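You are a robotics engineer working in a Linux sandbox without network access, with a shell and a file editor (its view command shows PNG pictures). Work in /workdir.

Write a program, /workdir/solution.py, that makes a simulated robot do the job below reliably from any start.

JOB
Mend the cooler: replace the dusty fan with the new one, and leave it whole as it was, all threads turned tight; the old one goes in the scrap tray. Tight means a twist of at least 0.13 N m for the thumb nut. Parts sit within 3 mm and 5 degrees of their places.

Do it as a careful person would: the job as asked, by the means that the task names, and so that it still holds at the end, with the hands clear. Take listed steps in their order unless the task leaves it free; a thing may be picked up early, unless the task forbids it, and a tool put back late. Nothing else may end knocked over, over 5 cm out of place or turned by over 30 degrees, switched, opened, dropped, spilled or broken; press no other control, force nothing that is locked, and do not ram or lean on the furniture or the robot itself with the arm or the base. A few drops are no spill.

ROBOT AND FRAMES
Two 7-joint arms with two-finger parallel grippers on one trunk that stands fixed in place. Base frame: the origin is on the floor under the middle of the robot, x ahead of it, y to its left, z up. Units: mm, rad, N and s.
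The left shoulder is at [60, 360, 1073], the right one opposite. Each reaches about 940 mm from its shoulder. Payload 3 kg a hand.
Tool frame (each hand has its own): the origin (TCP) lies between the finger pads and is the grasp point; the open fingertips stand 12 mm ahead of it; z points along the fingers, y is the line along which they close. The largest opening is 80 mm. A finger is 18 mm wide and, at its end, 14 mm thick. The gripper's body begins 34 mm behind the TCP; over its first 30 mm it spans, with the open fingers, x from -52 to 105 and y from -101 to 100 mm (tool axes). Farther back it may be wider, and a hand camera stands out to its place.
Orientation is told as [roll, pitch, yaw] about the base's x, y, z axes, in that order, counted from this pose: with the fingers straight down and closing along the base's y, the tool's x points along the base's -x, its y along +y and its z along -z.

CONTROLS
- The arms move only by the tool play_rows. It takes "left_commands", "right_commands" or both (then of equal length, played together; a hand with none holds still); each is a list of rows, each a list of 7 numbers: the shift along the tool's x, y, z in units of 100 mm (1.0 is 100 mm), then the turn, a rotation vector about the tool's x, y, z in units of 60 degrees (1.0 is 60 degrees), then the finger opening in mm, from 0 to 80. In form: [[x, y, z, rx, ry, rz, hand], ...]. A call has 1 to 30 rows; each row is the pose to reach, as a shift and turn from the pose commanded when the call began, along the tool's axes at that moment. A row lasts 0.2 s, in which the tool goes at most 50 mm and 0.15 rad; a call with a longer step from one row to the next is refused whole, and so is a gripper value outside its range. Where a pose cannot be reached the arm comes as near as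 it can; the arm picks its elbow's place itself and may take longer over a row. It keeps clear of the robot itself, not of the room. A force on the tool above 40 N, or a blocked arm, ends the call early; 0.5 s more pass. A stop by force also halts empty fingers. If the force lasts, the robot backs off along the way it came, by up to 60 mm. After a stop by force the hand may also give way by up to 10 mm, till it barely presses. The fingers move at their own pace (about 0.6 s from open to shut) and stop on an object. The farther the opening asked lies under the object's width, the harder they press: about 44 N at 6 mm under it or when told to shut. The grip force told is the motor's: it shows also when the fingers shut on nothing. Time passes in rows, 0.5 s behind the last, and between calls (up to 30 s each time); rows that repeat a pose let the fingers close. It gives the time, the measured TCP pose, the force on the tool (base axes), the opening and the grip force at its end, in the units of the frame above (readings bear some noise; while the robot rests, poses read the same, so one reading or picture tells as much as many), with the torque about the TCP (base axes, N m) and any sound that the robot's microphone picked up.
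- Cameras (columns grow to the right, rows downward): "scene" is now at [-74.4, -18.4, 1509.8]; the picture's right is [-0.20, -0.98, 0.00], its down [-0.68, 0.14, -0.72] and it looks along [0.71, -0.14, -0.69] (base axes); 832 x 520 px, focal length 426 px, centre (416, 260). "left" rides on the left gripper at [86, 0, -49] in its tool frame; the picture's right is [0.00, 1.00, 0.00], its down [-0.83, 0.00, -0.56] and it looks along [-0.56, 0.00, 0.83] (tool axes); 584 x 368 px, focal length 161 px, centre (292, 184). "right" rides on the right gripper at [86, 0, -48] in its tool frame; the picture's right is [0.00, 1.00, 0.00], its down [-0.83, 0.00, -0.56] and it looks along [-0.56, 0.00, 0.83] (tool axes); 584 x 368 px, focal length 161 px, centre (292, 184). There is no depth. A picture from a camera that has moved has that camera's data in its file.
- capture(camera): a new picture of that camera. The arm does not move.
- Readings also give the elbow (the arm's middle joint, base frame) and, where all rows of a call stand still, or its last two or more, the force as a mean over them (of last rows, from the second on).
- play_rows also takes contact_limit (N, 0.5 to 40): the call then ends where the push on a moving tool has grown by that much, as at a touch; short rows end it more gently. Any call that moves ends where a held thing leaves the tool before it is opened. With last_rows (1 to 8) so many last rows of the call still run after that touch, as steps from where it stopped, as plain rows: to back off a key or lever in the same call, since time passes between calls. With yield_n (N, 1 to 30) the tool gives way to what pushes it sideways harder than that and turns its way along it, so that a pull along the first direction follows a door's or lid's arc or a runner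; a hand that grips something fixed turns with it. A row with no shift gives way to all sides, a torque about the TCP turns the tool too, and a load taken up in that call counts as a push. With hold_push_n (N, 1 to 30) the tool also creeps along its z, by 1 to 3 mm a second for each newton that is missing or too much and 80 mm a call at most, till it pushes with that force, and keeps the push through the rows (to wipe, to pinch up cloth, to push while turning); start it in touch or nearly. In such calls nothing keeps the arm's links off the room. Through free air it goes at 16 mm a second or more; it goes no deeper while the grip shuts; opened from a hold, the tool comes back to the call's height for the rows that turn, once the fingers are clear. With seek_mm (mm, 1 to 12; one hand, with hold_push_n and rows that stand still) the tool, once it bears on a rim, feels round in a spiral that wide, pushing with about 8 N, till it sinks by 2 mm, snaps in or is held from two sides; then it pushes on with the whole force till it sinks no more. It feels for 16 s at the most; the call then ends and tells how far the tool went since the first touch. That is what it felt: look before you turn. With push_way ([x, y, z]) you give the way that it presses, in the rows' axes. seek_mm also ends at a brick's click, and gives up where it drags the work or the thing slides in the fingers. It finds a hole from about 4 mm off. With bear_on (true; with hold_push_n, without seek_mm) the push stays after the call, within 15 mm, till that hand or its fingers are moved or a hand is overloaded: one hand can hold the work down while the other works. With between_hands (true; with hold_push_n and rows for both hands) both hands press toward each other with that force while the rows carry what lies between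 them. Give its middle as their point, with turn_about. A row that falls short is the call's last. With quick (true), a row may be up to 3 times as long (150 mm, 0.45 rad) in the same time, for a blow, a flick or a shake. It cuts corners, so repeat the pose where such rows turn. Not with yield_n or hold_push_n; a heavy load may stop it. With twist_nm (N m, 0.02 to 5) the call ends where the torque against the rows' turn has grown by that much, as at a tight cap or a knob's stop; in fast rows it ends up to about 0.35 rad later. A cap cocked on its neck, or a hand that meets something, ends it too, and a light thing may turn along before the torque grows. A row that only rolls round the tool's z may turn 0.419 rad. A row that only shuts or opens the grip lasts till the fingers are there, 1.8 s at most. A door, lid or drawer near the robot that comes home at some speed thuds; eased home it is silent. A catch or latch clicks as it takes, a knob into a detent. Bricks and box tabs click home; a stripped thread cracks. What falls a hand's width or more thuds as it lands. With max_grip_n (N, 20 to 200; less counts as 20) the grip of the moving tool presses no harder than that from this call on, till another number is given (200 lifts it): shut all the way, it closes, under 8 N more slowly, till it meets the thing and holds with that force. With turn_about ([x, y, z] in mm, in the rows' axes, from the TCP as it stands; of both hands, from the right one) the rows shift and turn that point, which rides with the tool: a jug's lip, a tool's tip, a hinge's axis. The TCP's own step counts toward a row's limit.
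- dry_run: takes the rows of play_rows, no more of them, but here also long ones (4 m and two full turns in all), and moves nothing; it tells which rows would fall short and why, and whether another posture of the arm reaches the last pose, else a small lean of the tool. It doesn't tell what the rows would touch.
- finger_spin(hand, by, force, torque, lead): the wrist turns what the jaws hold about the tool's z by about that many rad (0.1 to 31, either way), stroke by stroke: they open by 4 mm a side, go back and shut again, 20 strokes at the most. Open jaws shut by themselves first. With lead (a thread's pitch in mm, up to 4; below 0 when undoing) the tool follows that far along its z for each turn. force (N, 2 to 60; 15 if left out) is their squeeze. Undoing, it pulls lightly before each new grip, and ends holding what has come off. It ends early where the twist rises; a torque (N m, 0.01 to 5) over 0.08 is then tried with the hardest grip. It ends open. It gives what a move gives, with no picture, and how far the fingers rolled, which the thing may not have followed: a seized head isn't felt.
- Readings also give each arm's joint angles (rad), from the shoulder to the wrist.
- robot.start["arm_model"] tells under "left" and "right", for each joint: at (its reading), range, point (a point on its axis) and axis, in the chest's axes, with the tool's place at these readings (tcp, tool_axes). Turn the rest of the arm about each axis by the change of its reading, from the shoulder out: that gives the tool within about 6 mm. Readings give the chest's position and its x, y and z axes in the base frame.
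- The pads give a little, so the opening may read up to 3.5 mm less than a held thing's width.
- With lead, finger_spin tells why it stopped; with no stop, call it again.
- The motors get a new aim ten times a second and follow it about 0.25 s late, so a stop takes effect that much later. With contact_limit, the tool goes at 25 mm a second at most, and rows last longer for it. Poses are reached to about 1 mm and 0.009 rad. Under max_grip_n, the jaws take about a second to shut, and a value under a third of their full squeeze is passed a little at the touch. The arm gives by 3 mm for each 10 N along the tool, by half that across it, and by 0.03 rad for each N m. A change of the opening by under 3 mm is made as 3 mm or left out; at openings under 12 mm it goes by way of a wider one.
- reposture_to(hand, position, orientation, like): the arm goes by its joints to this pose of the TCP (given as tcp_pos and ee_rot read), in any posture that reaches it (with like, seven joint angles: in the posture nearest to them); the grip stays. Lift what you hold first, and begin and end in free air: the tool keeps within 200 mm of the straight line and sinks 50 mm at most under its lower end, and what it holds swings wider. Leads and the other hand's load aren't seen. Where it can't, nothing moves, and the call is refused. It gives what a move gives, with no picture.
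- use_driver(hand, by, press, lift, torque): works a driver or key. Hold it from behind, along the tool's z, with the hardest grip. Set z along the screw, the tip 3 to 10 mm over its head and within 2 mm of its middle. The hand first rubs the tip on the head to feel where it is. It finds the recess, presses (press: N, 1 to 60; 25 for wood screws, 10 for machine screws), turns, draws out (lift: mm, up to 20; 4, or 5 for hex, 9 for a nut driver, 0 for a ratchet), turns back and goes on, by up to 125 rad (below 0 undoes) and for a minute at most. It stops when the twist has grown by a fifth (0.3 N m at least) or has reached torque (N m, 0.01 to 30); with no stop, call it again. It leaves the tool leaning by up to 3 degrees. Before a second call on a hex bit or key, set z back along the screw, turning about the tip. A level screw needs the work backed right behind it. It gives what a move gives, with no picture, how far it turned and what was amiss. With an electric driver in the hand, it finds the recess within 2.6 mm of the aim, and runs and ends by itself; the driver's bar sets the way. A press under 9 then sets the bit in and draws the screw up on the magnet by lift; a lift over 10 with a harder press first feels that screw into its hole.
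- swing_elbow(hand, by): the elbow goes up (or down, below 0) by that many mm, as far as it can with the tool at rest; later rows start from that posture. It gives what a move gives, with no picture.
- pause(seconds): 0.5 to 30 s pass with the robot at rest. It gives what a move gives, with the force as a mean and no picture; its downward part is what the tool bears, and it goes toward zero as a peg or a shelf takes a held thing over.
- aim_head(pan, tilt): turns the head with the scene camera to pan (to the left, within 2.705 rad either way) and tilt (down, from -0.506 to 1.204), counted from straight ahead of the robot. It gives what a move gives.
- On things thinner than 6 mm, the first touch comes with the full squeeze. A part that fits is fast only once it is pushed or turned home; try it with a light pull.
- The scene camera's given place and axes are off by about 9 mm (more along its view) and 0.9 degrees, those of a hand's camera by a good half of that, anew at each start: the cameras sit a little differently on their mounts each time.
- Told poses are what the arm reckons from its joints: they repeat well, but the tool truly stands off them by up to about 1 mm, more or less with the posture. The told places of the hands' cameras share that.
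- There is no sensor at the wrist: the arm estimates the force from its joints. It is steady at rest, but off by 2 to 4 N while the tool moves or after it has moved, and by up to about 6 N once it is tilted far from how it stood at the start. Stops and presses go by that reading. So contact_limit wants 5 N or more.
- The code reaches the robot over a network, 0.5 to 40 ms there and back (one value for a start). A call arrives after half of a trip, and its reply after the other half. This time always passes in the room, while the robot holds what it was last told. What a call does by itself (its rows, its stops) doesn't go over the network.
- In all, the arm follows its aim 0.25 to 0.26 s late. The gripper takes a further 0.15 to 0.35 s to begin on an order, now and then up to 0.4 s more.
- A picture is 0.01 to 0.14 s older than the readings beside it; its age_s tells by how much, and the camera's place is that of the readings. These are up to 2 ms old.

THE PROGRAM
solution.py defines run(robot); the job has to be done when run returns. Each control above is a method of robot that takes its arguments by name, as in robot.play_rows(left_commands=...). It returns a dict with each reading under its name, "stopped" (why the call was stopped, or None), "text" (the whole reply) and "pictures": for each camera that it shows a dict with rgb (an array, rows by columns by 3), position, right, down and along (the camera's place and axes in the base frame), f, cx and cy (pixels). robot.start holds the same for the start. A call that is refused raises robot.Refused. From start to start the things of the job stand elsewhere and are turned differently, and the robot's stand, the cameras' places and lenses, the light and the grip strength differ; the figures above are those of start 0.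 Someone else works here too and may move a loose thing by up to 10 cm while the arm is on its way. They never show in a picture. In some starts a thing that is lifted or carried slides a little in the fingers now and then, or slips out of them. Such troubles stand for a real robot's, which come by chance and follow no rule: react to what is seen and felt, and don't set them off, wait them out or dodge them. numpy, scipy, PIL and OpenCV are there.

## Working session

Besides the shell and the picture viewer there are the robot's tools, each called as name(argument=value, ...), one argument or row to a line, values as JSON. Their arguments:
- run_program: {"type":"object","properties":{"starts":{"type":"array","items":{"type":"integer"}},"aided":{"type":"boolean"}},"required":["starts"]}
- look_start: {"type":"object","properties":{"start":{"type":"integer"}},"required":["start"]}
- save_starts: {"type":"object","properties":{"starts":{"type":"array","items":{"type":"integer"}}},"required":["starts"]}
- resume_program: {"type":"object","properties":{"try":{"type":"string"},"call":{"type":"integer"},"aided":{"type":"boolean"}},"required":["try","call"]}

Start 0 reads:
time_s: 0.0
left_tcp_pos: [583.3, 119.8, 1041.0]
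left_ee_rot: [0.0, 0.0, 0.0]
left_wrist_force: [0.0, 0.0, 0.0]
left_moment: [0.0, 0.0, 0.0]
left_width: 80.0
left_finger_force: 0.1
left_joint angles: [0.351, 0.112, 0.082, 2.007, -0.01, 1.023, 0.438]
left_elbow: [168.0, 313.0, 1377.9]
right_tcp_pos: [525.2, -267.5, 1017.0]
right_ee_rot: [0.0, 0.0, 0.0]
right_wrist_force: [0.0, 0.0, 0.0]
right_moment: [0.0, 0.0, 0.0]
right_width: 80.0
right_finger_force: 0.0
right_joint angles: [0.108, -0.152, 0.086, 2.393, 0.016, 0.901, 0.183]
right_elbow: [93.0, -349.1, 1398.2]
chest position: [0.0, 0.1, 1073.1]
chest axes: [[1.0, 0.0004, 0.0], [-0.0004, 1.0, 0.0], [0.0, 0.0, 1.0]]
head pan, tilt: [-0.201, 0.764]
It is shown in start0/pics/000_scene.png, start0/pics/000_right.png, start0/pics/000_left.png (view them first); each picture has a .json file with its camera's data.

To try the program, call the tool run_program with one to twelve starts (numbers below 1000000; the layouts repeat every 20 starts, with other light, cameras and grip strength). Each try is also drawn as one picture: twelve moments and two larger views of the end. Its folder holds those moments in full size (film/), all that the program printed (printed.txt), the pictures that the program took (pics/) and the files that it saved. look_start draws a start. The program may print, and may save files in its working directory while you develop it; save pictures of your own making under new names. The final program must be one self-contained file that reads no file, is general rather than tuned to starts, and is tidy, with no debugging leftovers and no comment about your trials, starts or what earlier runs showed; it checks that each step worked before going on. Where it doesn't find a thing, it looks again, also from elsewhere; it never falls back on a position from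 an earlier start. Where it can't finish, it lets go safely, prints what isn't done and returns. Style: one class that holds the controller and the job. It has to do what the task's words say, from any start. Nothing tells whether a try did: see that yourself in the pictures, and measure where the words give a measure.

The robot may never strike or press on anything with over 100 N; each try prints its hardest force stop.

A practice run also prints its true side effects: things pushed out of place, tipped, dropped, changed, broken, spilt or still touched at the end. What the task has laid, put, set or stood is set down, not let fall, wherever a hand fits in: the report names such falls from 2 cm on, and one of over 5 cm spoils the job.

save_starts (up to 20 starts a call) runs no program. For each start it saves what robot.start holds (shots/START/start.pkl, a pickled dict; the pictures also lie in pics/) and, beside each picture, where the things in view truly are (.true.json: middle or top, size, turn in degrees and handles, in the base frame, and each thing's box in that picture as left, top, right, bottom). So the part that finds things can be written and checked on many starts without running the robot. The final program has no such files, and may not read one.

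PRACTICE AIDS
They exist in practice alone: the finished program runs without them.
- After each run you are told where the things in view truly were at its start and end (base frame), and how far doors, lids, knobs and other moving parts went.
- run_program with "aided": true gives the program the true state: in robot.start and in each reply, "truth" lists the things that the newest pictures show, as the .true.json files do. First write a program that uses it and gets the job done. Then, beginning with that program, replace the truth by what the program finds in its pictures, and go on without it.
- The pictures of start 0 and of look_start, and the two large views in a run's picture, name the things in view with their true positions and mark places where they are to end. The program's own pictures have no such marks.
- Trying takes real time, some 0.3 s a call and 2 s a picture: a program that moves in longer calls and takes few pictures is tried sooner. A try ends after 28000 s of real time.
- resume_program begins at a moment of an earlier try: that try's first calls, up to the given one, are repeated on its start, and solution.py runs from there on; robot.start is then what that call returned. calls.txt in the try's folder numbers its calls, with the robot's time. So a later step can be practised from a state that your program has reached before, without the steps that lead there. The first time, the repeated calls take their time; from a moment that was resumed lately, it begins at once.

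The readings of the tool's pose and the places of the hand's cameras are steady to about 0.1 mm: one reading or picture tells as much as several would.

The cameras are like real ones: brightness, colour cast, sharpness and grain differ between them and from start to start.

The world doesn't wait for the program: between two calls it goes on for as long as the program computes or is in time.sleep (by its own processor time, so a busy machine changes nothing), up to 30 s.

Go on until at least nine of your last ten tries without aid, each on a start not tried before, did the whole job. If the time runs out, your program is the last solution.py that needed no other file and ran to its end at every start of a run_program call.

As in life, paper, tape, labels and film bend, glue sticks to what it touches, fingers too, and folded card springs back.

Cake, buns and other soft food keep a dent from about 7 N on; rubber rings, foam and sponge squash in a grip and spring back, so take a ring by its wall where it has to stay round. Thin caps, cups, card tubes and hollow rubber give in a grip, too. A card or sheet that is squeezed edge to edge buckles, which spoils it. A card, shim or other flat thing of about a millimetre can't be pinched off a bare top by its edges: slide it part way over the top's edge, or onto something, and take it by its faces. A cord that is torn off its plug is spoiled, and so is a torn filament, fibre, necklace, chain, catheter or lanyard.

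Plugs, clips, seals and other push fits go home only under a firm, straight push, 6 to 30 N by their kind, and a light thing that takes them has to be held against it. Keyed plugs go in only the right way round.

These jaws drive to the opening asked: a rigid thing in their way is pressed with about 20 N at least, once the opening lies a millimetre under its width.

```bash
cd /workdir; ls -laR . | head -50; cat start0/pics/*.json; nproc; free -g; python3 -c "import cv2, scipy, numpy; print(cv2.__version__, scipy.__version__, numpy.__version__)"; python3 --version
```

```text
.:
total 16
drwxr-xr-x  4 agent agent 4096 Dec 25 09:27 .
drwxr-xr-x 22 root  root  4096 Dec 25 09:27 ..
drwxr-xr-x  2 agent agent 4096 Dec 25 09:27 pics
drwxr-xr-x  3 agent agent 4096 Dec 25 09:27 start0

./pics:
total 8
drwxr-xr-x 2 agent agent 4096 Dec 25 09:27 .
drwxr-xr-x 4 agent agent 4096 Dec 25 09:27 ..

./start0:
total 12
drwxr-xr-x 3 agent agent 4096 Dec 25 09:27 .
drwxr-xr-x 4 agent agent 4096 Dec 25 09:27 ..
drwxr-xr-x 2 agent agent 4096 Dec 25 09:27 pics

./start0/pics:
total 1264
drwxr-xr-x 2 agent agent   4096 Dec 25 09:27 .
drwxr-xr-x 3 agent agent   4096 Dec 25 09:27 ..
-rw-r--r-- 1 agent agent    191 Jan  1  1970 000_left.json
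-rw-r--r-- 1 agent agent 349011 Jan  1  1970 000_left.png
-rw-r--r-- 1 agent agent    193 Jan  1  1970 000_right.json
-rw-r--r-- 1 agent agent 258740 Jan  1  1970 000_right.png
-rw-r--r-- 1 agent agent    197 Jan  1  1970 000_scene.json
-rw-r--r-- 1 agent agent 656864 Jan  1  1970 000_scene.png
{"position": [496.3, 120.5, 1089.9], "right": [-0.002, 1.0, 0.0004], "down": [0.8278, 0.0014, 0.5611], "along": [0.5611, 0.0014, -0.8278], "f": 161.1, "cx": 292.0, "cy": 184.0, "age_s": 0.11}{"position": [439.9, -267.7, 1065.6], "right": [-0.0018, 1.0, 0.0004], "down": [0.8275, 0.0012, 0.5613], "along": [0.5613, 0.0013, -0.8275], "f": 161.1, "cx": 292.0, "cy": 184.0, "age_s": 0.13}{"position": [-74.4, -18.4, 1509.8], "right": [-0.1998, -0.9798, 0.0], "down": [-0.6788, 0.1384, -0.7212], "along": [0.7066, -0.1441, -0.6928], "f": 426.3, "cx": 416.0, "cy": 260.0, "age_s": 0.131}2
               total        used        free      shared  buff/cache   available
Mem:               3           0           3           0           0           3
Swap:              0           0           0
4.12.0 1.16.1 2.3.5
Python 3.13.15
```

View /workdir/start0/pics/000_scene.png

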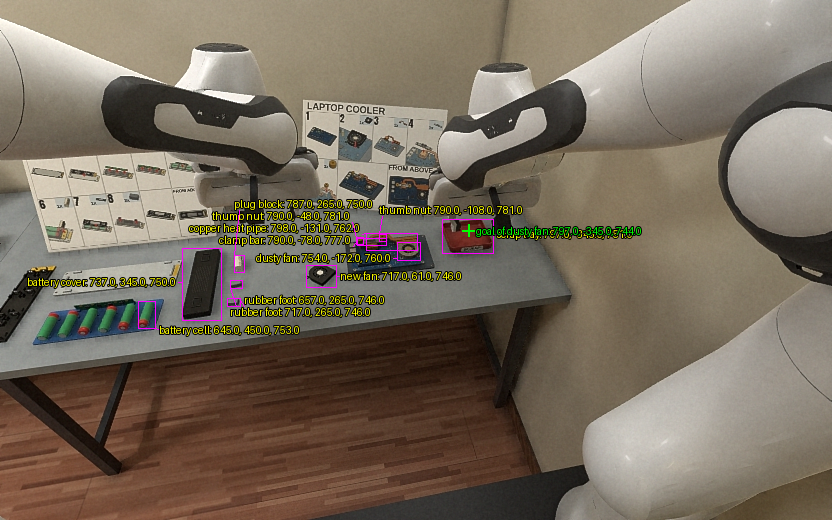

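View /workdir/start0/pics/000_right.png

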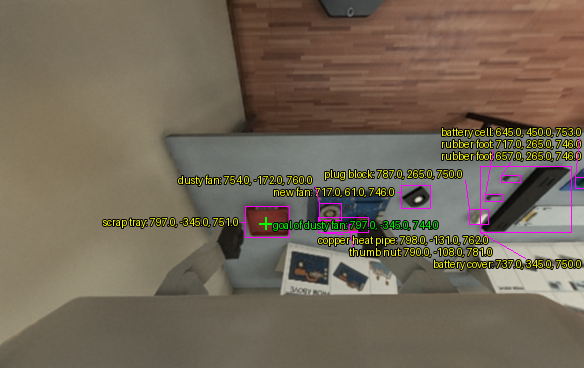

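View /workdir/start0/pics/000_left.png

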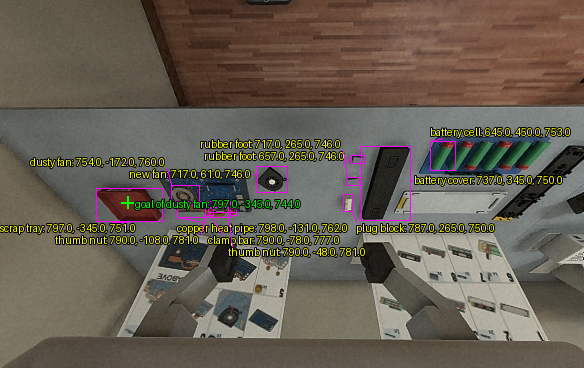

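save_starts(
  starts=[0,1,2,3,4,5,6,7,8,9,10,11,12,13,14,15,16,17,18,19],
)

```text
shots/0: start.pkl, pics/000_scene.true.json, pics/000_right.true.json, pics/000_left.true.json
shots/1: start.pkl, pics/000_scene.true.json, pics/000_right.true.json, pics/000_left.true.json
shots/2: start.pkl, pics/000_scene.true.json, pics/000_right.true.json, pics/000_left.true.json
shots/3: start.pkl, pics/000_scene.true.json, pics/000_right.true.json, pics/000_left.true.json
shots/4: start.pkl, pics/000_scene.true.json, pics/000_right.true.json, pics/000_left.true.json
shots/5: start.pkl, pics/000_scene.true.json, pics/000_right.true.json, pics/000_left.true.json
shots/6: start.pkl, pics/000_scene.true.json, pics/000_right.true.json, pics/000_left.true.json
shots/7: start.pkl, pics/000_scene.true.json, pics/000_right.true.json, pics/000_left.true.json
shots/8: start.pkl, pics/000_scene.true.json, pics/000_right.true.json, pics/000_left.true.json
shots/9: start.pkl, pics/000_scene.true.json, pics/000_right.true.json, pics/000_left.true.json
shots/10: start.pkl, pics/000_scene.true.json, pics/000_right.true.json, pics/000_left.true.json
shots/11: start.pkl, pics/000_scene.true.json, pics/000_right.true.json, pics/000_left.true.json
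shots/12: start.pkl, pics/000_scene.true.json, pics/000_right.true.json, pics/000_left.true.json
shots/13: start.pkl, pics/000_scene.true.json, pics/000_right.true.json, pics/000_left.true.json
shots/14: start.pkl, pics/000_scene.true.json, pics/000_right.true.json, pics/000_left.true.json
shots/15: start.pkl, pics/000_scene.true.json, pics/000_right.true.json, pics/000_left.true.json
shots/16: start.pkl, pics/000_scene.true.json, pics/000_right.true.json, pics/000_left.true.json
shots/17: start.pkl, pics/000_scene.true.json, pics/000_right.true.json, pics/000_left.true.json
shots/18: start.pkl, pics/000_scene.true.json, pics/000_right.true.json, pics/000_left.true.json
shots/19: start.pkl, pics/000_scene.true.json, pics/000_right.true.json, pics/000_left.true.json
```

```bash
cd /workdir; ls -R shots/0; cat shots/0/pics/000_scene.true.json; python3 -c "
import pickle
d=pickle.load(open('shots/0/start.pkl','rb'))
for k,v in d.items():
    if k=='pictures':
        for c,p in v.items(): print(c,{a:(b if a!='rgb' else b.shape) for a,b in p.items()})
    else: print(k,':',v)
"
```

```text
shots/0:
pics
start.pkl

shots/0/pics:
000_left.json
000_left.png
000_left.true.json
000_right.json
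000_right.png
000_right.true.json
000_scene.json
000_scene.png
000_scene.true.json
{"time_s": 0.0, "things": [{"name": "new fan", "centre": [717.0, 61.0, 746.0], "size": [54.0, 58.0, 12.0], "yaw": 139.0, "tilt": 0, "foot_top_z": [740.0, 752.0], "box": [306, 265, 336, 287]}, {"name": "copper heat pipe", "centre": [798.0, -131.0, 762.0], "size": [136.0, 46.0, 16.0], "yaw": -90.0, "tilt": 0, "foot_top_z": [754.0, 770.0], "box": [366, 233, 417, 250]}, {"name": "clamp bar", "centre": [790.0, -78.0, 777.0], "size": [75.0, 12.0, 13.0], "yaw": -90.0, "tilt": 0, "foot_top_z": [770.0, 783.0], "box": [357, 238, 386, 245]}, {"name": "thumb nut", "centre": [790.0, -48.0, 781.0], "size": [18.0, 18.0, 13.0], "yaw": -90.0, "tilt": 0, "foot_top_z": [774.0, 787.0], "box": [356, 237, 363, 244]}, {"name": "thumb nut", "centre": [790.0, -108.0, 781.0], "size": [18.0, 18.0, 13.0], "yaw": -90.0, "tilt": 0, "foot_top_z": [774.0, 787.0], "box": [379, 234, 386, 241]}, {"name": "dusty fan", "centre": [754.0, -172.0, 760.0], "size": [54.0, 58.0, 12.0], "yaw": -90.0, "tilt": 0, "foot_top_z": [754.0, 766.0], "box": [397, 242, 420, 260]}, {"name": "scrap tray", "top": [797.0, -345.0, 744.0], "size": [112.0, 102.0], "yaw": -90.0}, {"name": "rubber foot", "centre": [657.0, 265.0, 746.0], "size": [24.0, 14.0, 12.0], "yaw": -95.0, "tilt": 0, "foot_top_z": [740.0, 752.0], "box": [227, 298, 240, 306]}, {"name": "rubber foot", "centre": [717.0, 265.0, 746.0], "size": [24.0, 14.0, 12.0], "yaw": -81.0, "tilt": 0, "foot_top_z": [740.0, 752.0], "box": [230, 280, 242, 288]}, {"name": "plug block", "centre": [787.0, 265.0, 750.0], "size": [16.0, 40.0, 20.0], "yaw": -82.0, "tilt": 0, "foot_top_z": [740.0, 760.0], "box": [234, 255, 244, 272]}, {"name": "scrap tray", "centre": [797.0, -345.0, 751.0], "size": [120.0,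 110.0, 22.0], "yaw": -90.0, "tilt": 0, "foot_top_z": [740.0, 762.0], "box": [442, 219, 493, 253]}, {"name": "battery cover", "centre": [737.0, 345.0, 750.0], "size": [220.0, 58.0, 21.0], "yaw": 2.0, "tilt": 0, "foot_top_z": [740.0, 761.0], "box": [182, 248, 221, 320]}, {"name": "battery cell", "centre": [645.0, 450.0, 753.0], "size": [65.0, 18.0, 18.0], "yaw": -180.0, "tilt": 0, "foot_top_z": [744.0, 762.0], "box": [138, 301, 155, 328]}]}stopped : None
text : time_s: 0.0
left_tcp_pos: [583.3, 119.8, 1041.0]
left_ee_rot: [0.0, 0.0, 0.0]
left_wrist_force: [0.0, 0.0, 0.0]
left_moment: [0.0, 0.0, 0.0]
left_width: 80.0
left_finger_force: 0.1
left_joint angles: [0.351, 0.112, 0.082, 2.007, -0.01, 1.023, 0.438]
left_elbow: [168.0, 313.0, 1377.9]
right_tcp_pos: [525.2, -267.5, 1017.0]
right_ee_rot: [0.0, 0.0, 0.0]
right_wrist_force: [0.0, 0.0, 0.0]
right_moment: [0.0, 0.0, 0.0]
right_width: 80.0
right_finger_force: 0.0
right_joint angles: [0.108, -0.152, 0.086, 2.393, 0.016, 0.901, 0.183]
right_elbow: [93.0, -349.1, 1398.2]
chest position: [0.0, 0.1, 1073.1]
chest axes: [[1.0, 0.0004, 0.0], [-0.0004, 1.0, 0.0], [0.0, 0.0, 1.0]]
head pan, tilt: [-0.201, 0.764]
time_s : 0.0
left_tcp_pos : [583.3, 119.8, 1041.0]
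left_ee_rot : [0.0, 0.0, 0.0]
left_wrist_force : [0.0, 0.0, 0.0]
left_moment : [0.0, 0.0, 0.0]
left_width : 80.0
left_finger_force : 0.1
left_joint angles : [0.351, 0.112, 0.082, 2.007, -0.01, 1.023, 0.438]
left_elbow : [168.0, 313.0, 1377.9]
right_tcp_pos : [525.2, -267.5, 1017.0]
right_ee_rot : [0.0, 0.0, 0.0]
right_wrist_force : [0.0, 0.0, 0.0]
right_moment : [0.0, 0.0, 0.0]
right_width : 80.0
right_finger_force : 0.0
right_joint angles : [0.108, -0.152, 0.086, 2.393, 0.016, 0.901, 0.183]
right_elbow : [93.0, -349.1, 1398.2]
chest position : [0.0, 0.1, 1073.1]
chest axes : [[1.0, 0.0004, 0.0], [-0.0004, 1.0, 0.0], [0.0, 0.0, 1.0]]
head pan, tilt : [-0.201, 0.764]
scene {'position': array([ -74.4,  -18.4, 1509.8]), 'right': array([-0.1998, -0.9798,  0.    ]), 'down': array([-0.6788,  0.1384, -0.7212]), 'along': array([ 0.7066, -0.1441, -0.6928]), 'f': 426.3, 'cx': 416.0, 'cy': 260.0, 'age_s': 0.131, 'rgb': (520, 832, 3)}
right {'position': array([ 439.9, -267.7, 1065.6]), 'right': array([-1.8e-03,  1.0e+00,  4.0e-04]), 'down': array([0.8275, 0.0012, 0.5613]), 'along': array([ 0.5613,  0.0013, -0.8275]), 'f': 161.1, 'cx': 292.0, 'cy': 184.0, 'age_s': 0.13, 'rgb': (368, 584, 3)}
left {'position': array([ 496.3,  120.5, 1089.9]), 'right': array([-2.e-03,  1.e+00,  4.e-04]), 'down': array([0.8278, 0.0014, 0.5611]), 'along': array([ 0.5611,  0.0014, -0.8278]), 'f': 161.1, 'cx': 292.0, 'cy': 184.0, 'age_s': 0.11, 'rgb': (368, 584, 3)}
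arm_model : {'left': {'at': [0.35011, 0.1124, 0.0829, 2.00748, -0.011, 1.02276, 0.43843], 'range': [[-2.86234, 2.86234], [-1.72788, 1.72788], [-2.86234, 2.86234], [0.10472, 3.03687], [-2.86234, 2.86234], [-0.57596, 3.12414], [-3.64774, 2.07694]], 'point': [[60.0, 360.0, 0.0], [60.0, 360.0, 0.0], [93.3, 347.8, 314.0], [167.7, 313.4, 304.8], [503.7, 157.0, 174.9], [503.7, 157.0, 174.9], [583.4, 119.7, 67.9]], 'axis': [[0.0, 0.0, -1.0], [0.343, 0.9393, 0.0], [-0.1053, 0.0385, -0.9937], [0.4191, 0.9079, -0.0093], [-0.7727, 0.362, 0.5215], [0.4243, 0.9055, 0.0001], [0.0004, -0.0003, 1.0]], 'slides': [False, False, False, False, False, False, False], 'tcp': [583.3, 119.7, -32.1], 'tool_axes': [[-1.0, -0.0002, 0.0004], [-0.0002, 1.0, 0.0003], [-0.0004, 0.0003, -1.0]]}, 'right': {'at': [0.10908, -0.15149, 0.08552, 2.39232, 0.01641, 0.90024, 0.18326], 'range': [[-2.86234, 2.86234], [-1.72788, 1.72788], [-2.86234, 2.86234], [0.10472, 3.03687], [-2.86234, 2.86234], [-0.57596, 3.12414], [-3.64774, 2.07694]], 'point': [[60.0, -360.0, 0.0], [60.0, -360.0, 0.0], [12.6, -365.2, 312.4], [92.6, -349.3, 324.8], [438.6, -283.8, 150.8], [438.6, -283.8, 150.8], [525.1, -267.8, 43.9]], 'axis': [[0.0, 0.0, 1.0], [-0.1088, 0.9941, 0.0], [-0.1501, -0.0164, 0.9885], [-0.1924, 0.9812, -0.0129], [0.7704, 0.1429, -0.6213], [-0.1823, 0.9832, 0.0], [0.0001, 0.0001, -1.0]], 'slides': [False, False, False, False, False, False, False], 'tcp': [525.1, -267.8, -56.1], 'tool_axes': [[-1.0, 0.0, -0.0001], [0.0, 1.0, 0.0001], [0.0001, 0.0001, -1.0]]}}
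```

```bash
cd /workdir; python3 -c "
import json,pickle
for s in range(20):
    d=pickle.load(open(f'shots/{s}/start.pkl','rb'))
    print('== start',s, d['left_tcp_pos'],d['right_tcp_pos'],d['chest position'],d['head pan, tilt'], [d['pictures'][c]['f'] for c in ('scene','left','right')])
    seen={}
    for c in ('scene','left','right'):
        for t in json.load(open(f'shots/{s}/pics/000_{c}.true.json'))['things']:
            seen[(t['name'],str(t.get('centre',t.get('top'))))]=t
    for t in seen.values():
        print('   ',t['name'],t.get('centre',t.get('top')),t['size'],t['yaw'],t.get('foot_top_z'))
"
```

```text
== start 0 [583.3, 119.8, 1041.0] [525.2, -267.5, 1017.0] [0.0, 0.1, 1073.1] [-0.201, 0.764] [426.3, 161.1, 161.1]
    new fan [717.0, 61.0, 746.0] [54.0, 58.0, 12.0] 139.0 [740.0, 752.0]
    copper heat pipe [798.0, -131.0, 762.0] [136.0, 46.0, 16.0] -90.0 [754.0, 770.0]
    clamp bar [790.0, -78.0, 777.0] [75.0, 12.0, 13.0] -90.0 [770.0, 783.0]
    thumb nut [790.0, -48.0, 781.0] [18.0, 18.0, 13.0] -90.0 [774.0, 787.0]
    thumb nut [790.0, -108.0, 781.0] [18.0, 18.0, 13.0] -90.0 [774.0, 787.0]
    dusty fan [754.0, -172.0, 760.0] [54.0, 58.0, 12.0] -90.0 [754.0, 766.0]
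    scrap tray [797.0, -345.0, 744.0] [112.0, 102.0] -90.0 None
    rubber foot [657.0, 265.0, 746.0] [24.0, 14.0, 12.0] -95.0 [740.0, 752.0]
    rubber foot [717.0, 265.0, 746.0] [24.0, 14.0, 12.0] -81.0 [740.0, 752.0]
    plug block [787.0, 265.0, 750.0] [16.0, 40.0, 20.0] -82.0 [740.0, 760.0]
    scrap tray [797.0, -345.0, 751.0] [120.0, 110.0, 22.0] -90.0 [740.0, 762.0]
    battery cover [737.0, 345.0, 750.0] [220.0, 58.0, 21.0] 2.0 [740.0, 761.0]
    battery cell [645.0, 450.0, 753.0] [65.0, 18.0, 18.0] -180.0 [744.0, 762.0]
== start 1 [406.2, 54.4, 1060.5] [583.0, -367.0, 1081.0] [-0.1, 0.0, 1072.9] [-0.079, 0.915] [335.6, 161.1, 161.1]
    new fan [463.0, 60.0, 746.0] [54.0, 58.0, 12.0] -150.0 [740.0, 752.0]
    copper heat pipe [548.0, -131.0, 762.0] [136.0, 46.0, 16.0] -90.0 [754.0, 770.0]
    clamp bar [540.0, -78.0, 777.0] [75.0, 12.0, 13.0] -90.0 [770.0, 783.0]
    thumb nut [540.0, -48.0, 781.0] [18.0, 18.0, 13.0] -90.0 [774.0, 787.0]
    thumb nut [540.0, -108.0, 781.0] [18.0, 18.0, 13.0] -90.0 [774.0, 787.0]
    dusty fan [504.0, -172.0, 760.0] [54.0, 58.0, 12.0] -90.0 [754.0, 766.0]
    scrap tray [547.0, -345.0, 744.0] [112.0, 102.0] -90.0 None
    scrap tray [547.0, -345.0, 751.0] [120.0, 110.0, 22.0] -90.0 [740.0, 762.0]
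    leaflet [766.0, -172.0, 873.0] [420.0, 193.0, 265.0] -88.0 [740.0, 1005.0]
    rubber foot [407.0, 265.0, 746.0] [24.0, 14.0, 12.0] -95.0 [740.0, 752.0]
    rubber foot [467.0, 265.0, 746.0] [24.0, 14.0, 12.0] -81.0 [740.0, 752.0]
    plug block [537.0, 265.0, 750.0] [16.0, 40.0, 20.0] -82.0 [740.0, 760.0]
    battery cover [487.0, 345.0, 750.0] [220.0, 58.0, 21.0] 2.0 [740.0, 761.0]
== start 2 [546.5, 109.3, 1066.2] [520.8, -361.4, 1019.2] [0.0, 0.1, 1073.0] [-0.347, 0.901] [323.2, 161.1, 161.1]
    new fan [432.0, -89.0, 746.0] [54.0, 58.0, 12.0] 96.0 [740.0, 752.0]
    copper heat pipe [598.0, -131.0, 762.0] [136.0, 46.0, 16.0] -90.0 [754.0, 770.0]
    clamp bar [590.0, -78.0, 777.0] [75.0, 12.0, 13.0] -90.0 [770.0, 783.0]
    thumb nut [590.0, -48.0, 781.0] [18.0, 18.0, 13.0] -90.0 [774.0, 787.0]
    thumb nut [590.0, -108.0, 781.0] [18.0, 18.0, 13.0] -90.0 [774.0, 787.0]
    dusty fan [554.0, -172.0, 760.0] [54.0, 58.0, 12.0] -90.0 [754.0, 766.0]
    scrap tray [597.0, -345.0, 744.0] [112.0, 102.0] -90.0 None
    scrap tray [597.0, -345.0, 751.0] [120.0, 110.0, 22.0] -90.0 [740.0, 762.0]
    plug block [587.0, 265.0, 750.0] [16.0, 40.0, 20.0] -82.0 [740.0, 760.0]
    rubber foot [517.0, 265.0, 746.0] [24.0, 14.0, 12.0] -81.0 [740.0, 752.0]
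    leaflet [794.0, -213.0, 873.0] [420.0, 193.0, 265.0] -83.0 [740.0, 1005.0]
    rubber foot [457.0, 265.0, 746.0] [24.0, 14.0, 12.0] -95.0 [740.0, 752.0]
    battery cover [537.0, 345.0, 750.0] [220.0, 58.0, 21.0] 2.0 [740.0, 761.0]
== start 3 [555.1, 149.2, 1070.6] [519.2, -291.7, 1020.7] [0.1, -0.1, 1073.0] [-0.202, 0.81] [324.6, 161.1, 161.1]
    new fan [538.0, 3.0, 746.0] [54.0, 58.0, 12.0] -32.0 [740.0, 752.0]
    copper heat pipe [698.0, -131.0, 762.0] [136.0, 46.0, 16.0] -90.0 [754.0, 770.0]
    clamp bar [690.0, -78.0, 777.0] [75.0, 12.0, 13.0] -90.0 [770.0, 783.0]
    thumb nut [690.0, -48.0, 781.0] [18.0, 18.0, 13.0] -90.0 [774.0, 787.0]
    thumb nut [690.0, -108.0, 781.0] [18.0, 18.0, 13.0] -90.0 [774.0, 787.0]
    dusty fan [654.0, -172.0, 760.0] [54.0, 58.0, 12.0] -90.0 [754.0, 766.0]
    scrap tray [697.0, -345.0, 744.0] [112.0, 102.0] -90.0 None
    scrap tray [697.0, -345.0, 751.0] [120.0, 110.0, 22.0] -90.0 [740.0, 762.0]
    rubber foot [557.0, 265.0, 746.0] [24.0, 14.0, 12.0] -95.0 [740.0, 752.0]
    rubber foot [617.0, 265.0, 746.0] [24.0, 14.0, 12.0] -81.0 [740.0, 752.0]
    plug block [687.0, 265.0, 750.0] [16.0, 40.0, 20.0] -82.0 [740.0, 760.0]
    battery cover [637.0, 345.0, 750.0] [220.0, 58.0, 21.0] 2.0 [740.0, 761.0]
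    battery cell [545.0, 450.0, 753.0] [65.0, 18.0, 18.0] -180.0 [744.0, 762.0]
== start 4 [534.2, 148.5, 1033.9] [490.8, -275.8, 1099.0] [0.1, 0.2, 1072.8] [-0.321, 0.902] [314.5, 161.1, 161.1]
    new fan [542.0, 84.0, 746.0] [54.0, 58.0, 12.0] 156.0 [740.0, 752.0]
    copper heat pipe [548.0, -131.0, 762.0] [136.0, 46.0, 16.0] -90.0 [754.0, 770.0]
    clamp bar [540.0, -78.0, 777.0] [75.0, 12.0, 13.0] -90.0 [770.0, 783.0]
    thumb nut [540.0, -48.0, 781.0] [18.0, 18.0, 13.0] -90.0 [774.0, 787.0]
    thumb nut [540.0, -108.0, 781.0] [18.0, 18.0, 13.0] -90.0 [774.0, 787.0]
    dusty fan [504.0, -172.0, 760.0] [54.0, 58.0, 12.0] -90.0 [754.0, 766.0]
    scrap tray [547.0, -345.0, 744.0] [112.0, 102.0] -90.0 None
    plug block [537.0, 265.0, 750.0] [16.0, 40.0, 20.0] -82.0 [740.0, 760.0]
    rubber foot [467.0, 265.0, 746.0] [24.0, 14.0, 12.0] -81.0 [740.0, 752.0]
    rubber foot [407.0, 265.0, 746.0] [24.0, 14.0, 12.0] -95.0 [740.0, 752.0]
    battery cover [487.0, 345.0, 750.0] [220.0, 58.0, 21.0] 2.0 [740.0, 761.0]
    scrap tray [547.0, -345.0, 751.0] [120.0, 110.0, 22.0] -90.0 [740.0, 762.0]
    battery cell [395.0, 450.0, 753.0] [65.0, 18.0, 18.0] 180.0 [744.0, 762.0]
    leaflet [819.0, -125.0, 873.0] [420.0, 193.0, 265.0] -84.0 [740.0, 1005.0]
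== start 5 [574.4, 41.2, 1063.3] [482.1, -447.7, 1064.5] [0.0, -0.1, 1072.8] [-0.232, 0.86] [413.2, 161.1, 161.1]
    new fan [553.0, 84.0, 746.0] [54.0, 58.0, 12.0] -162.0 [740.0, 752.0]
    copper heat pipe [598.0, -181.0, 762.0] [136.0, 46.0, 16.0] -90.0 [754.0, 770.0]
    clamp bar [590.0, -128.0, 777.0] [75.0, 12.0, 13.0] -90.0 [770.0, 783.0]
    thumb nut [590.0, -98.0, 781.0] [18.0, 18.0, 13.0] -90.0 [774.0, 787.0]
    thumb nut [590.0, -158.0, 781.0] [18.0, 18.0, 13.0] -90.0 [774.0, 787.0]
    dusty fan [554.0, -222.0, 760.0] [54.0, 58.0, 12.0] -90.0 [754.0, 766.0]
    scrap tray [597.0, -395.0, 744.0] [112.0, 102.0] -90.0 None
    scrap tray [597.0, -395.0, 751.0] [120.0, 110.0, 22.0] -90.0 [740.0, 762.0]
    plug block [587.0, 215.0, 750.0] [16.0, 40.0, 20.0] -82.0 [740.0, 760.0]
    rubber foot [517.0, 215.0, 746.0] [24.0, 14.0, 12.0] -81.0 [740.0, 752.0]
    rubber foot [457.0, 215.0, 746.0] [24.0, 14.0, 12.0] -95.0 [740.0, 752.0]
    battery cover [537.0, 295.0, 750.0] [220.0, 58.0, 21.0] 2.0 [740.0, 761.0]
    leaflet [885.0, -173.0, 873.0] [420.0, 193.0, 265.0] -85.0 [740.0, 1005.0]
== start 6 [407.5, 50.3, 1073.5] [468.0, -258.1, 1049.7] [0.1, -0.2, 1072.8] [-0.244, 0.897] [385.3, 161.1, 161.1]
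    new fan [495.0, 115.0, 746.0] [54.0, 58.0, 12.0] -76.0 [740.0, 752.0]
    copper heat pipe [598.0, -131.0, 762.0] [136.0, 46.0, 16.0] -90.0 [754.0, 770.0]
    clamp bar [590.0, -78.0, 777.0] [75.0, 12.0, 13.0] -90.0 [770.0, 783.0]
    thumb nut [590.0, -48.0, 781.0] [18.0, 18.0, 13.0] -90.0 [774.0, 787.0]
    thumb nut [590.0, -108.0, 781.0] [18.0, 18.0, 13.0] -90.0 [774.0, 787.0]
    dusty fan [554.0, -172.0, 760.0] [54.0, 58.0, 12.0] -90.0 [754.0, 766.0]
    scrap tray [597.0, -345.0, 744.0] [112.0, 102.0] -90.0 None
    scrap tray [597.0, -345.0, 751.0] [120.0, 110.0, 22.0] -90.0 [740.0, 762.0]
    rubber foot [457.0, 265.0, 746.0] [24.0, 14.0, 12.0] -95.0 [740.0, 752.0]
    rubber foot [517.0, 265.0, 746.0] [24.0, 14.0, 12.0] -81.0 [740.0, 752.0]
    plug block [587.0, 265.0, 750.0] [16.0, 40.0, 20.0] -82.0 [740.0, 760.0]
    leaflet [832.0, -111.0, 873.0] [420.0, 193.0, 265.0] -84.0 [740.0, 1005.0]
== start 7 [609.2, 159.3, 1033.7] [438.1, -304.7, 998.1] [-0.0, 0.1, 1073.0] [-0.065, 0.866] [392.6, 161.1, 161.1]
    new fan [583.0, 162.0, 746.0] [54.0, 58.0, 12.0] -35.0 [740.0, 752.0]
    copper heat pipe [548.0, -131.0, 762.0] [136.0, 46.0, 16.0] -90.0 [754.0, 770.0]
    clamp bar [540.0, -78.0, 777.0] [75.0, 12.0, 13.0] -90.0 [770.0, 783.0]
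    thumb nut [540.0, -48.0, 781.0] [18.0, 18.0, 13.0] -90.0 [774.0, 787.0]
    thumb nut [540.0, -108.0, 781.0] [18.0, 18.0, 13.0] -90.0 [774.0, 787.0]
    dusty fan [504.0, -172.0, 760.0] [54.0, 58.0, 12.0] -90.0 [754.0, 766.0]
    scrap tray [547.0, -345.0, 744.0] [112.0, 102.0] -90.0 None
    scrap tray [547.0, -345.0, 751.0] [120.0, 110.0, 22.0] -90.0 [740.0, 762.0]
    plug block [537.0, 265.0, 750.0] [16.0, 40.0, 20.0] -82.0 [740.0, 760.0]
    rubber foot [467.0, 265.0, 746.0] [24.0, 14.0, 12.0] -81.0 [740.0, 752.0]
    battery cover [487.0, 345.0, 750.0] [220.0, 58.0, 21.0] 2.0 [740.0, 761.0]
    leaflet [758.0, -242.0, 873.0] [420.0, 193.0, 265.0] -98.0 [740.0, 1005.0]
    rubber foot [407.0, 265.0, 746.0] [24.0, 14.0, 12.0] -95.0 [740.0, 752.0]
== start 8 [480.2, 71.9, 1018.4] [501.7, -313.7, 1084.1] [-0.1, -0.1, 1072.7] [-0.049, 0.777] [348.0, 161.1, 161.1]
    new fan [702.0, 131.0, 746.0] [54.0, 58.0, 12.0] 84.0 [740.0, 752.0]
    copper heat pipe [698.0, -131.0, 762.0] [136.0, 46.0, 16.0] -90.0 [754.0, 770.0]
    clamp bar [690.0, -78.0, 777.0] [75.0, 12.0, 13.0] -90.0 [770.0, 783.0]
    thumb nut [690.0, -48.0, 781.0] [18.0, 18.0, 13.0] -90.0 [774.0, 787.0]
    thumb nut [690.0, -108.0, 781.0] [18.0, 18.0, 13.0] -90.0 [774.0, 787.0]
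    dusty fan [654.0, -172.0, 760.0] [54.0, 58.0, 12.0] -90.0 [754.0, 766.0]
    scrap tray [697.0, -345.0, 744.0] [112.0, 102.0] -90.0 None
    rubber foot [557.0, 265.0, 746.0] [24.0, 14.0, 12.0] -95.0 [740.0, 752.0]
    rubber foot [617.0, 265.0, 746.0] [24.0, 14.0, 12.0] -81.0 [740.0, 752.0]
    plug block [687.0, 265.0, 750.0] [16.0, 40.0, 20.0] -82.0 [740.0, 760.0]
    scrap tray [697.0, -345.0, 751.0] [120.0, 110.0, 22.0] -90.0 [740.0, 762.0]
    battery cover [637.0, 345.0, 750.0] [220.0, 58.0, 21.0] 2.0 [740.0, 761.0]
== start 9 [673.3, 168.7, 1032.3] [453.0, -262.5, 1083.8] [-0.0, -0.1, 1073.0] [-0.124, 0.843] [311.3, 161.1, 161.1]
    new fan [566.0, 160.0, 746.0] [54.0, 58.0, 12.0] 110.0 [740.0, 752.0]
    copper heat pipe [598.0, -131.0, 762.0] [136.0, 46.0, 16.0] -90.0 [754.0, 770.0]
    clamp bar [590.0, -78.0, 777.0] [75.0, 12.0, 13.0] -90.0 [770.0, 783.0]
    thumb nut [590.0, -48.0, 781.0] [18.0, 18.0, 13.0] -90.0 [774.0, 787.0]
    thumb nut [590.0, -108.0, 781.0] [18.0, 18.0, 13.0] -90.0 [774.0, 787.0]
    dusty fan [554.0, -172.0, 760.0] [54.0, 58.0, 12.0] -90.0 [754.0, 766.0]
    scrap tray [597.0, -345.0, 744.0] [112.0, 102.0] -90.0 None
    plug block [587.0, 265.0, 750.0] [16.0, 40.0, 20.0] -82.0 [740.0, 760.0]
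    rubber foot [517.0, 265.0, 746.0] [24.0, 14.0, 12.0] -81.0 [740.0, 752.0]
    battery cover [537.0, 345.0, 750.0] [220.0, 58.0, 21.0] 2.0 [740.0, 761.0]
    rubber foot [457.0, 265.0, 746.0] [24.0, 14.0, 12.0] -95.0 [740.0, 752.0]
    scrap tray [597.0, -345.0, 751.0] [120.0, 110.0, 22.0] -90.0 [740.0, 762.0]
    leaflet [792.0, -128.0, 873.0] [420.0, 193.0, 265.0] -86.0 [740.0, 1005.0]
== start 10 [406.9, 55.8, 1081.3] [439.8, -391.9, 1071.6] [0.0, -0.3, 1073.0] [-0.333, 0.794] [420.4, 161.1, 161.1]
    new fan [637.0, -15.0, 746.0] [54.0, 58.0, 12.0] 100.0 [740.0, 752.0]
    copper heat pipe [698.0, -231.0, 762.0] [136.0, 46.0, 16.0] -90.0 [754.0, 770.0]
    clamp bar [690.0, -178.0, 777.0] [75.0, 12.0, 13.0] -90.0 [770.0, 783.0]
    thumb nut [690.0, -148.0, 781.0] [18.0, 18.0, 13.0] -90.0 [774.0, 787.0]
    thumb nut [690.0, -208.0, 781.0] [18.0, 18.0, 13.0] -90.0 [774.0, 787.0]
    dusty fan [654.0, -272.0, 760.0] [54.0, 58.0, 12.0] -90.0 [754.0, 766.0]
    scrap tray [697.0, -445.0, 744.0] [112.0, 102.0] -90.0 None
    rubber foot [557.0, 165.0, 746.0] [24.0, 14.0, 12.0] -95.0 [740.0, 752.0]
    rubber foot [617.0, 165.0, 746.0] [24.0, 14.0, 12.0] -81.0 [740.0, 752.0]
    scrap tray [697.0, -445.0, 751.0] [120.0, 110.0, 22.0] -90.0 [740.0, 762.0]
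    battery cover [637.0, 245.0, 750.0] [220.0, 58.0, 21.0] 2.0 [740.0, 761.0]
    plug block [687.0, 165.0, 750.0] [16.0, 40.0, 20.0] -82.0 [740.0, 760.0]
== start 11 [515.5, 138.5, 1062.3] [480.9, -340.1, 1008.5] [-0.1, -0.1, 1072.9] [-0.178, 0.887] [383.3, 161.1, 161.1]
    new fan [505.0, 151.0, 746.0] [54.0, 58.0, 12.0] -31.0 [740.0, 752.0]
    copper heat pipe [598.0, -131.0, 762.0] [136.0, 46.0, 16.0] -90.0 [754.0, 770.0]
    clamp bar [590.0, -78.0, 777.0] [75.0, 12.0, 13.0] -90.0 [770.0, 783.0]
    thumb nut [590.0, -48.0, 781.0] [18.0, 18.0, 13.0] -90.0 [774.0, 787.0]
    thumb nut [590.0, -108.0, 781.0] [18.0, 18.0, 13.0] -90.0 [774.0, 787.0]
    dusty fan [554.0, -172.0, 760.0] [54.0, 58.0, 12.0] -90.0 [754.0, 766.0]
    scrap tray [597.0, -345.0, 744.0] [112.0, 102.0] -90.0 None
    scrap tray [597.0, -345.0, 751.0] [120.0, 110.0, 22.0] -90.0 [740.0, 762.0]
    rubber foot [517.0, 265.0, 746.0] [24.0, 14.0, 12.0] -81.0 [740.0, 752.0]
    plug block [587.0, 265.0, 750.0] [16.0, 40.0, 20.0] -82.0 [740.0, 760.0]
    rubber foot [457.0, 265.0, 746.0] [24.0, 14.0, 12.0] -95.0 [740.0, 752.0]
    battery cover [537.0, 345.0, 750.0] [220.0, 58.0, 21.0] 2.0 [740.0, 761.0]
    leaflet [819.0, -84.0, 873.0] [420.0, 193.0, 265.0] -99.0 [740.0, 1005.0]
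    battery cell [445.0, 450.0, 753.0] [65.0, 18.0, 18.0] -180.0 [744.0, 762.0]
== start 12 [674.9, 138.2, 1034.0] [595.9, -349.3, 1020.5] [-0.0, -0.1, 1072.8] [-0.119, 0.85] [337.4, 161.1, 161.1]
    new fan [650.0, 72.0, 746.0] [54.0, 58.0, 12.0] 109.0 [740.0, 752.0]
    copper heat pipe [548.0, -131.0, 762.0] [136.0, 46.0, 16.0] -90.0 [754.0, 770.0]
    clamp bar [540.0, -78.0, 777.0] [75.0, 12.0, 13.0] -90.0 [770.0, 783.0]
    thumb nut [540.0, -48.0, 781.0] [18.0, 18.0, 13.0] -90.0 [774.0, 787.0]
    thumb nut [540.0, -108.0, 781.0] [18.0, 18.0, 13.0] -90.0 [774.0, 787.0]
    dusty fan [504.0, -172.0, 760.0] [54.0, 58.0, 12.0] -90.0 [754.0, 766.0]
    scrap tray [547.0, -345.0, 744.0] [112.0, 102.0] -90.0 None
    scrap tray [547.0, -345.0, 751.0] [120.0, 110.0, 22.0] -90.0 [740.0, 762.0]
    leaflet [827.0, -244.0, 873.0] [420.0, 193.0, 265.0] -97.0 [740.0, 1005.0]
    plug block [537.0, 265.0, 750.0] [16.0, 40.0, 20.0] -82.0 [740.0, 760.0]
    rubber foot [467.0, 265.0, 746.0] [24.0, 14.0, 12.0] -81.0 [740.0, 752.0]
    battery cover [487.0, 345.0, 750.0] [220.0, 58.0, 21.0] 2.0 [740.0, 761.0]
    rubber foot [407.0, 265.0, 746.0] [24.0, 14.0, 12.0] -95.0 [740.0, 752.0]
== start 13 [613.0, 110.4, 1005.9] [394.5, -369.9, 1084.4] [-0.2, 0.0, 1073.0] [-0.225, 0.89] [390.0, 161.1, 161.1]
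    new fan [580.0, -202.0, 746.0] [54.0, 58.0, 12.0] -143.0 [740.0, 752.0]
    copper heat pipe [498.0, -131.0, 762.0] [136.0, 46.0, 16.0] -90.0 [754.0, 770.0]
    clamp bar [490.0, -78.0, 777.0] [75.0, 12.0, 13.0] -90.0 [770.0, 783.0]
    thumb nut [490.0, -48.0, 781.0] [18.0, 18.0, 13.0] -90.0 [774.0, 787.0]
    thumb nut [490.0, -108.0, 781.0] [18.0, 18.0, 13.0] -90.0 [774.0, 787.0]
    dusty fan [454.0, -172.0, 760.0] [54.0, 58.0, 12.0] -90.0 [754.0, 766.0]
    scrap tray [497.0, -345.0, 744.0] [112.0, 102.0] -90.0 None
    plug block [487.0, 265.0, 750.0] [16.0, 40.0, 20.0] -82.0 [740.0, 760.0]
    scrap tray [497.0, -345.0, 751.0] [120.0, 110.0, 22.0] -90.0 [740.0, 762.0]
    rubber foot [417.0, 265.0, 746.0] [24.0, 14.0, 12.0] -81.0 [740.0, 752.0]
    battery cover [437.0, 345.0, 750.0] [220.0, 58.0, 21.0] 2.0 [740.0, 761.0]
    rubber foot [357.0, 265.0, 746.0] [24.0, 14.0, 12.0] -95.0 [740.0, 752.0]
    leaflet [755.0, -259.0, 873.0] [420.0, 193.0, 265.0] -87.0 [740.0, 1005.0]
== start 14 [513.2, 12.3, 1036.2] [433.3, -381.0, 1010.2] [0.0, -0.0, 1073.0] [-0.398, 0.937] [369.5, 161.1, 161.1]
    new fan [334.0, -219.0, 746.0] [54.0, 58.0, 12.0] 15.0 [740.0, 752.0]
    copper heat pipe [498.0, -131.0, 762.0] [136.0, 46.0, 16.0] -90.0 [754.0, 770.0]
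    clamp bar [490.0, -78.0, 777.0] [75.0, 12.0, 13.0] -90.0 [770.0, 783.0]
    thumb nut [490.0, -48.0, 781.0] [18.0, 18.0, 13.0] -90.0 [774.0, 787.0]
    thumb nut [490.0, -108.0, 781.0] [18.0, 18.0, 13.0] -90.0 [774.0, 787.0]
    dusty fan [454.0, -172.0, 760.0] [54.0, 58.0, 12.0] -90.0 [754.0, 766.0]
    scrap tray [497.0, -345.0, 744.0] [112.0, 102.0] -90.0 None
    scrap tray [497.0, -345.0, 751.0] [120.0, 110.0, 22.0] -90.0 [740.0, 762.0]
    leaflet [756.0, -68.0, 873.0] [420.0, 193.0, 265.0] -94.0 [740.0, 1005.0]
    plug block [487.0, 265.0, 750.0] [16.0, 40.0, 20.0] -82.0 [740.0, 760.0]
    rubber foot [417.0, 265.0, 746.0] [24.0, 14.0, 12.0] -81.0 [740.0, 752.0]
    rubber foot [357.0, 265.0, 746.0] [24.0, 14.0, 12.0] -95.0 [740.0, 752.0]
    battery cover [437.0, 345.0, 750.0] [220.0, 58.0, 21.0] 2.0 [740.0, 761.0]
== start 15 [406.5, 59.6, 1047.9] [429.0, -324.4, 1088.9] [0.2, 0.1, 1073.2] [-0.452, 0.846] [417.6, 161.1, 161.1]
    new fan [623.0, -146.0, 746.0] [54.0, 58.0, 12.0] 102.0 [740.0, 752.0]
    copper heat pipe [548.0, -181.0, 762.0] [136.0, 46.0, 16.0] -90.0 [754.0, 770.0]
    clamp bar [540.0, -128.0, 777.0] [75.0, 12.0, 13.0] -90.0 [770.0, 783.0]
    thumb nut [540.0, -98.0, 781.0] [18.0, 18.0, 13.0] -90.0 [774.0, 787.0]
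    thumb nut [540.0, -158.0, 781.0] [18.0, 18.0, 13.0] -90.0 [774.0, 787.0]
    dusty fan [504.0, -222.0, 760.0] [54.0, 58.0, 12.0] -90.0 [754.0, 766.0]
    scrap tray [547.0, -395.0, 744.0] [112.0, 102.0] -90.0 None
    rubber foot [407.0, 215.0, 746.0] [24.0, 14.0, 12.0] -95.0 [740.0, 752.0]
    rubber foot [467.0, 215.0, 746.0] [24.0, 14.0, 12.0] -81.0 [740.0, 752.0]
    plug block [537.0, 215.0, 750.0] [16.0, 40.0, 20.0] -82.0 [740.0, 760.0]
    scrap tray [547.0, -395.0, 751.0] [120.0, 110.0, 22.0] -90.0 [740.0, 762.0]
    battery cover [487.0, 295.0, 750.0] [220.0, 58.0, 21.0] 2.0 [740.0, 761.0]
== start 16 [482.9, 50.3, 1015.6] [521.0, -357.0, 1035.8] [-0.0, 0.0, 1073.0] [-0.15, 0.803] [393.9, 161.1, 161.1]
    new fan [601.0, 78.0, 746.0] [54.0, 58.0, 12.0] -48.0 [740.0, 752.0]
    copper heat pipe [648.0, -181.0, 762.0] [136.0, 46.0, 16.0] -90.0 [754.0, 770.0]
    clamp bar [640.0, -128.0, 777.0] [75.0, 12.0, 13.0] -90.0 [770.0, 783.0]
    thumb nut [640.0, -98.0, 781.0] [18.0, 18.0, 13.0] -90.0 [774.0, 787.0]
    thumb nut [640.0, -158.0, 781.0] [18.0, 18.0, 13.0] -90.0 [774.0, 787.0]
    dusty fan [604.0, -222.0, 760.0] [54.0, 58.0, 12.0] -90.0 [754.0, 766.0]
    scrap tray [647.0, -395.0, 744.0] [112.0, 102.0] -90.0 None
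    rubber foot [507.0, 215.0, 746.0] [24.0, 14.0, 12.0] -95.0 [740.0, 752.0]
    scrap tray [647.0, -395.0, 751.0] [120.0, 110.0, 22.0] -90.0 [740.0, 762.0]
    rubber foot [567.0, 215.0, 746.0] [24.0, 14.0, 12.0] -81.0 [740.0, 752.0]
    plug block [637.0, 215.0, 750.0] [16.0, 40.0, 20.0] -82.0 [740.0, 760.0]
    battery cover [587.0, 295.0, 750.0] [220.0, 58.0, 21.0] 2.0 [740.0, 761.0]
    leaflet [875.0, -227.0, 873.0] [420.0, 193.0, 265.0] -89.0 [740.0, 1005.0]
    battery cell [495.0, 400.0, 753.0] [65.0, 18.0, 18.0] 180.0 [744.0, 762.0]
== start 17 [480.7, 64.8, 1037.1] [475.3, -374.0, 1054.2] [0.0, 0.1, 1073.1] [-0.18, 0.815] [347.0, 161.1, 161.1]
    new fan [609.0, 125.0, 746.0] [54.0, 58.0, 12.0] -27.0 [740.0, 752.0]
    copper heat pipe [648.0, -131.0, 762.0] [136.0, 46.0, 16.0] -90.0 [754.0, 770.0]
    clamp bar [640.0, -78.0, 777.0] [75.0, 12.0, 13.0] -90.0 [770.0, 783.0]
    thumb nut [640.0, -48.0, 781.0] [18.0, 18.0, 13.0] -90.0 [774.0, 787.0]
    thumb nut [640.0, -108.0, 781.0] [18.0, 18.0, 13.0] -90.0 [774.0, 787.0]
    dusty fan [604.0, -172.0, 760.0] [54.0, 58.0, 12.0] -90.0 [754.0, 766.0]
    scrap tray [647.0, -345.0, 744.0] [112.0, 102.0] -90.0 None
    rubber foot [507.0, 265.0, 746.0] [24.0, 14.0, 12.0] -95.0 [740.0, 752.0]
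    scrap tray [647.0, -345.0, 751.0] [120.0, 110.0, 22.0] -90.0 [740.0, 762.0]
    rubber foot [567.0, 265.0, 746.0] [24.0, 14.0, 12.0] -81.0 [740.0, 752.0]
    plug block [637.0, 265.0, 750.0] [16.0, 40.0, 20.0] -82.0 [740.0, 760.0]
    battery cover [587.0, 345.0, 750.0] [220.0, 58.0, 21.0] 2.0 [740.0, 761.0]
== start 18 [408.0, 44.9, 1099.1] [435.2, -363.0, 1042.4] [0.1, 0.3, 1073.1] [-0.209, 0.878] [383.7, 161.1, 161.1]
    new fan [525.0, 8.0, 746.0] [54.0, 58.0, 12.0] -138.0 [740.0, 752.0]
    copper heat pipe [548.0, -181.0, 762.0] [136.0, 46.0, 16.0] -90.0 [754.0, 770.0]
    clamp bar [540.0, -128.0, 777.0] [75.0, 12.0, 13.0] -90.0 [770.0, 783.0]
    thumb nut [540.0, -98.0, 781.0] [18.0, 18.0, 13.0] -90.0 [774.0, 787.0]
    thumb nut [540.0, -158.0, 781.0] [18.0, 18.0, 13.0] -90.0 [774.0, 787.0]
    dusty fan [504.0, -222.0, 760.0] [54.0, 58.0, 12.0] -90.0 [754.0, 766.0]
    scrap tray [547.0, -395.0, 744.0] [112.0, 102.0] -90.0 None
    scrap tray [547.0, -395.0, 751.0] [120.0, 110.0, 22.0] -90.0 [740.0, 762.0]
    rubber foot [407.0, 215.0, 746.0] [24.0, 14.0, 12.0] -95.0 [740.0, 752.0]
    rubber foot [467.0, 215.0, 746.0] [24.0, 14.0, 12.0] -81.0 [740.0, 752.0]
    plug block [537.0, 215.0, 750.0] [16.0, 40.0, 20.0] -82.0 [740.0, 760.0]
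    battery cover [487.0, 295.0, 750.0] [220.0, 58.0, 21.0] 2.0 [740.0, 761.0]
== start 19 [516.1, 83.2, 991.4] [396.9, -382.4, 1072.5] [0.2, -0.1, 1073.0] [-0.33, 0.845] [327.6, 161.1, 161.1]
    new fan [698.0, 60.0, 746.0] [54.0, 58.0, 12.0] 24.0 [740.0, 752.0]
    copper heat pipe [548.0, -181.0, 762.0] [136.0, 46.0, 16.0] -90.0 [754.0, 770.0]
    clamp bar [540.0, -128.0, 777.0] [75.0, 12.0, 13.0] -90.0 [770.0, 783.0]
    thumb nut [540.0, -98.0, 781.0] [18.0, 18.0, 13.0] -90.0 [774.0, 787.0]
    thumb nut [540.0, -158.0, 781.0] [18.0, 18.0, 13.0] -90.0 [774.0, 787.0]
    dusty fan [504.0, -222.0, 760.0] [54.0, 58.0, 12.0] -90.0 [754.0, 766.0]
    scrap tray [547.0, -395.0, 744.0] [112.0, 102.0] -90.0 None
    plug block [537.0, 215.0, 750.0] [16.0, 40.0, 20.0] -82.0 [740.0, 760.0]
    rubber foot [467.0, 215.0, 746.0] [24.0, 14.0, 12.0] -81.0 [740.0, 752.0]
    rubber foot [407.0, 215.0, 746.0] [24.0, 14.0, 12.0] -95.0 [740.0, 752.0]
    battery cover [487.0, 295.0, 750.0] [220.0, 58.0, 21.0] 2.0 [740.0, 761.0]
    scrap tray [547.0, -395.0, 751.0] [120.0, 110.0, 22.0] -90.0 [740.0, 762.0]
    battery cell [395.0, 400.0, 753.0] [65.0, 18.0, 18.0] -180.0 [744.0, 762.0]
    leaflet [759.0, -262.0, 873.0] [420.0, 193.0, 265.0] -83.0 [740.0, 1005.0]
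```

```bash
cd /workdir; mkdir -p v; python3 -c "
from PIL import Image
import pickle
for k in range(0,20,10):
    W=Image.new('RGB',(832*2,330*5))
    for i in range(10):
        d=pickle.load(open(f'shots/{k+i}/start.pkl','rb'))
        W.paste(Image.fromarray(d['pictures']['scene']['rgb'][60:390]),((i%2)*832,(i//2)*330))
    W.save(f'v/sc{k}.png')
"
```

```text
(no output)
```

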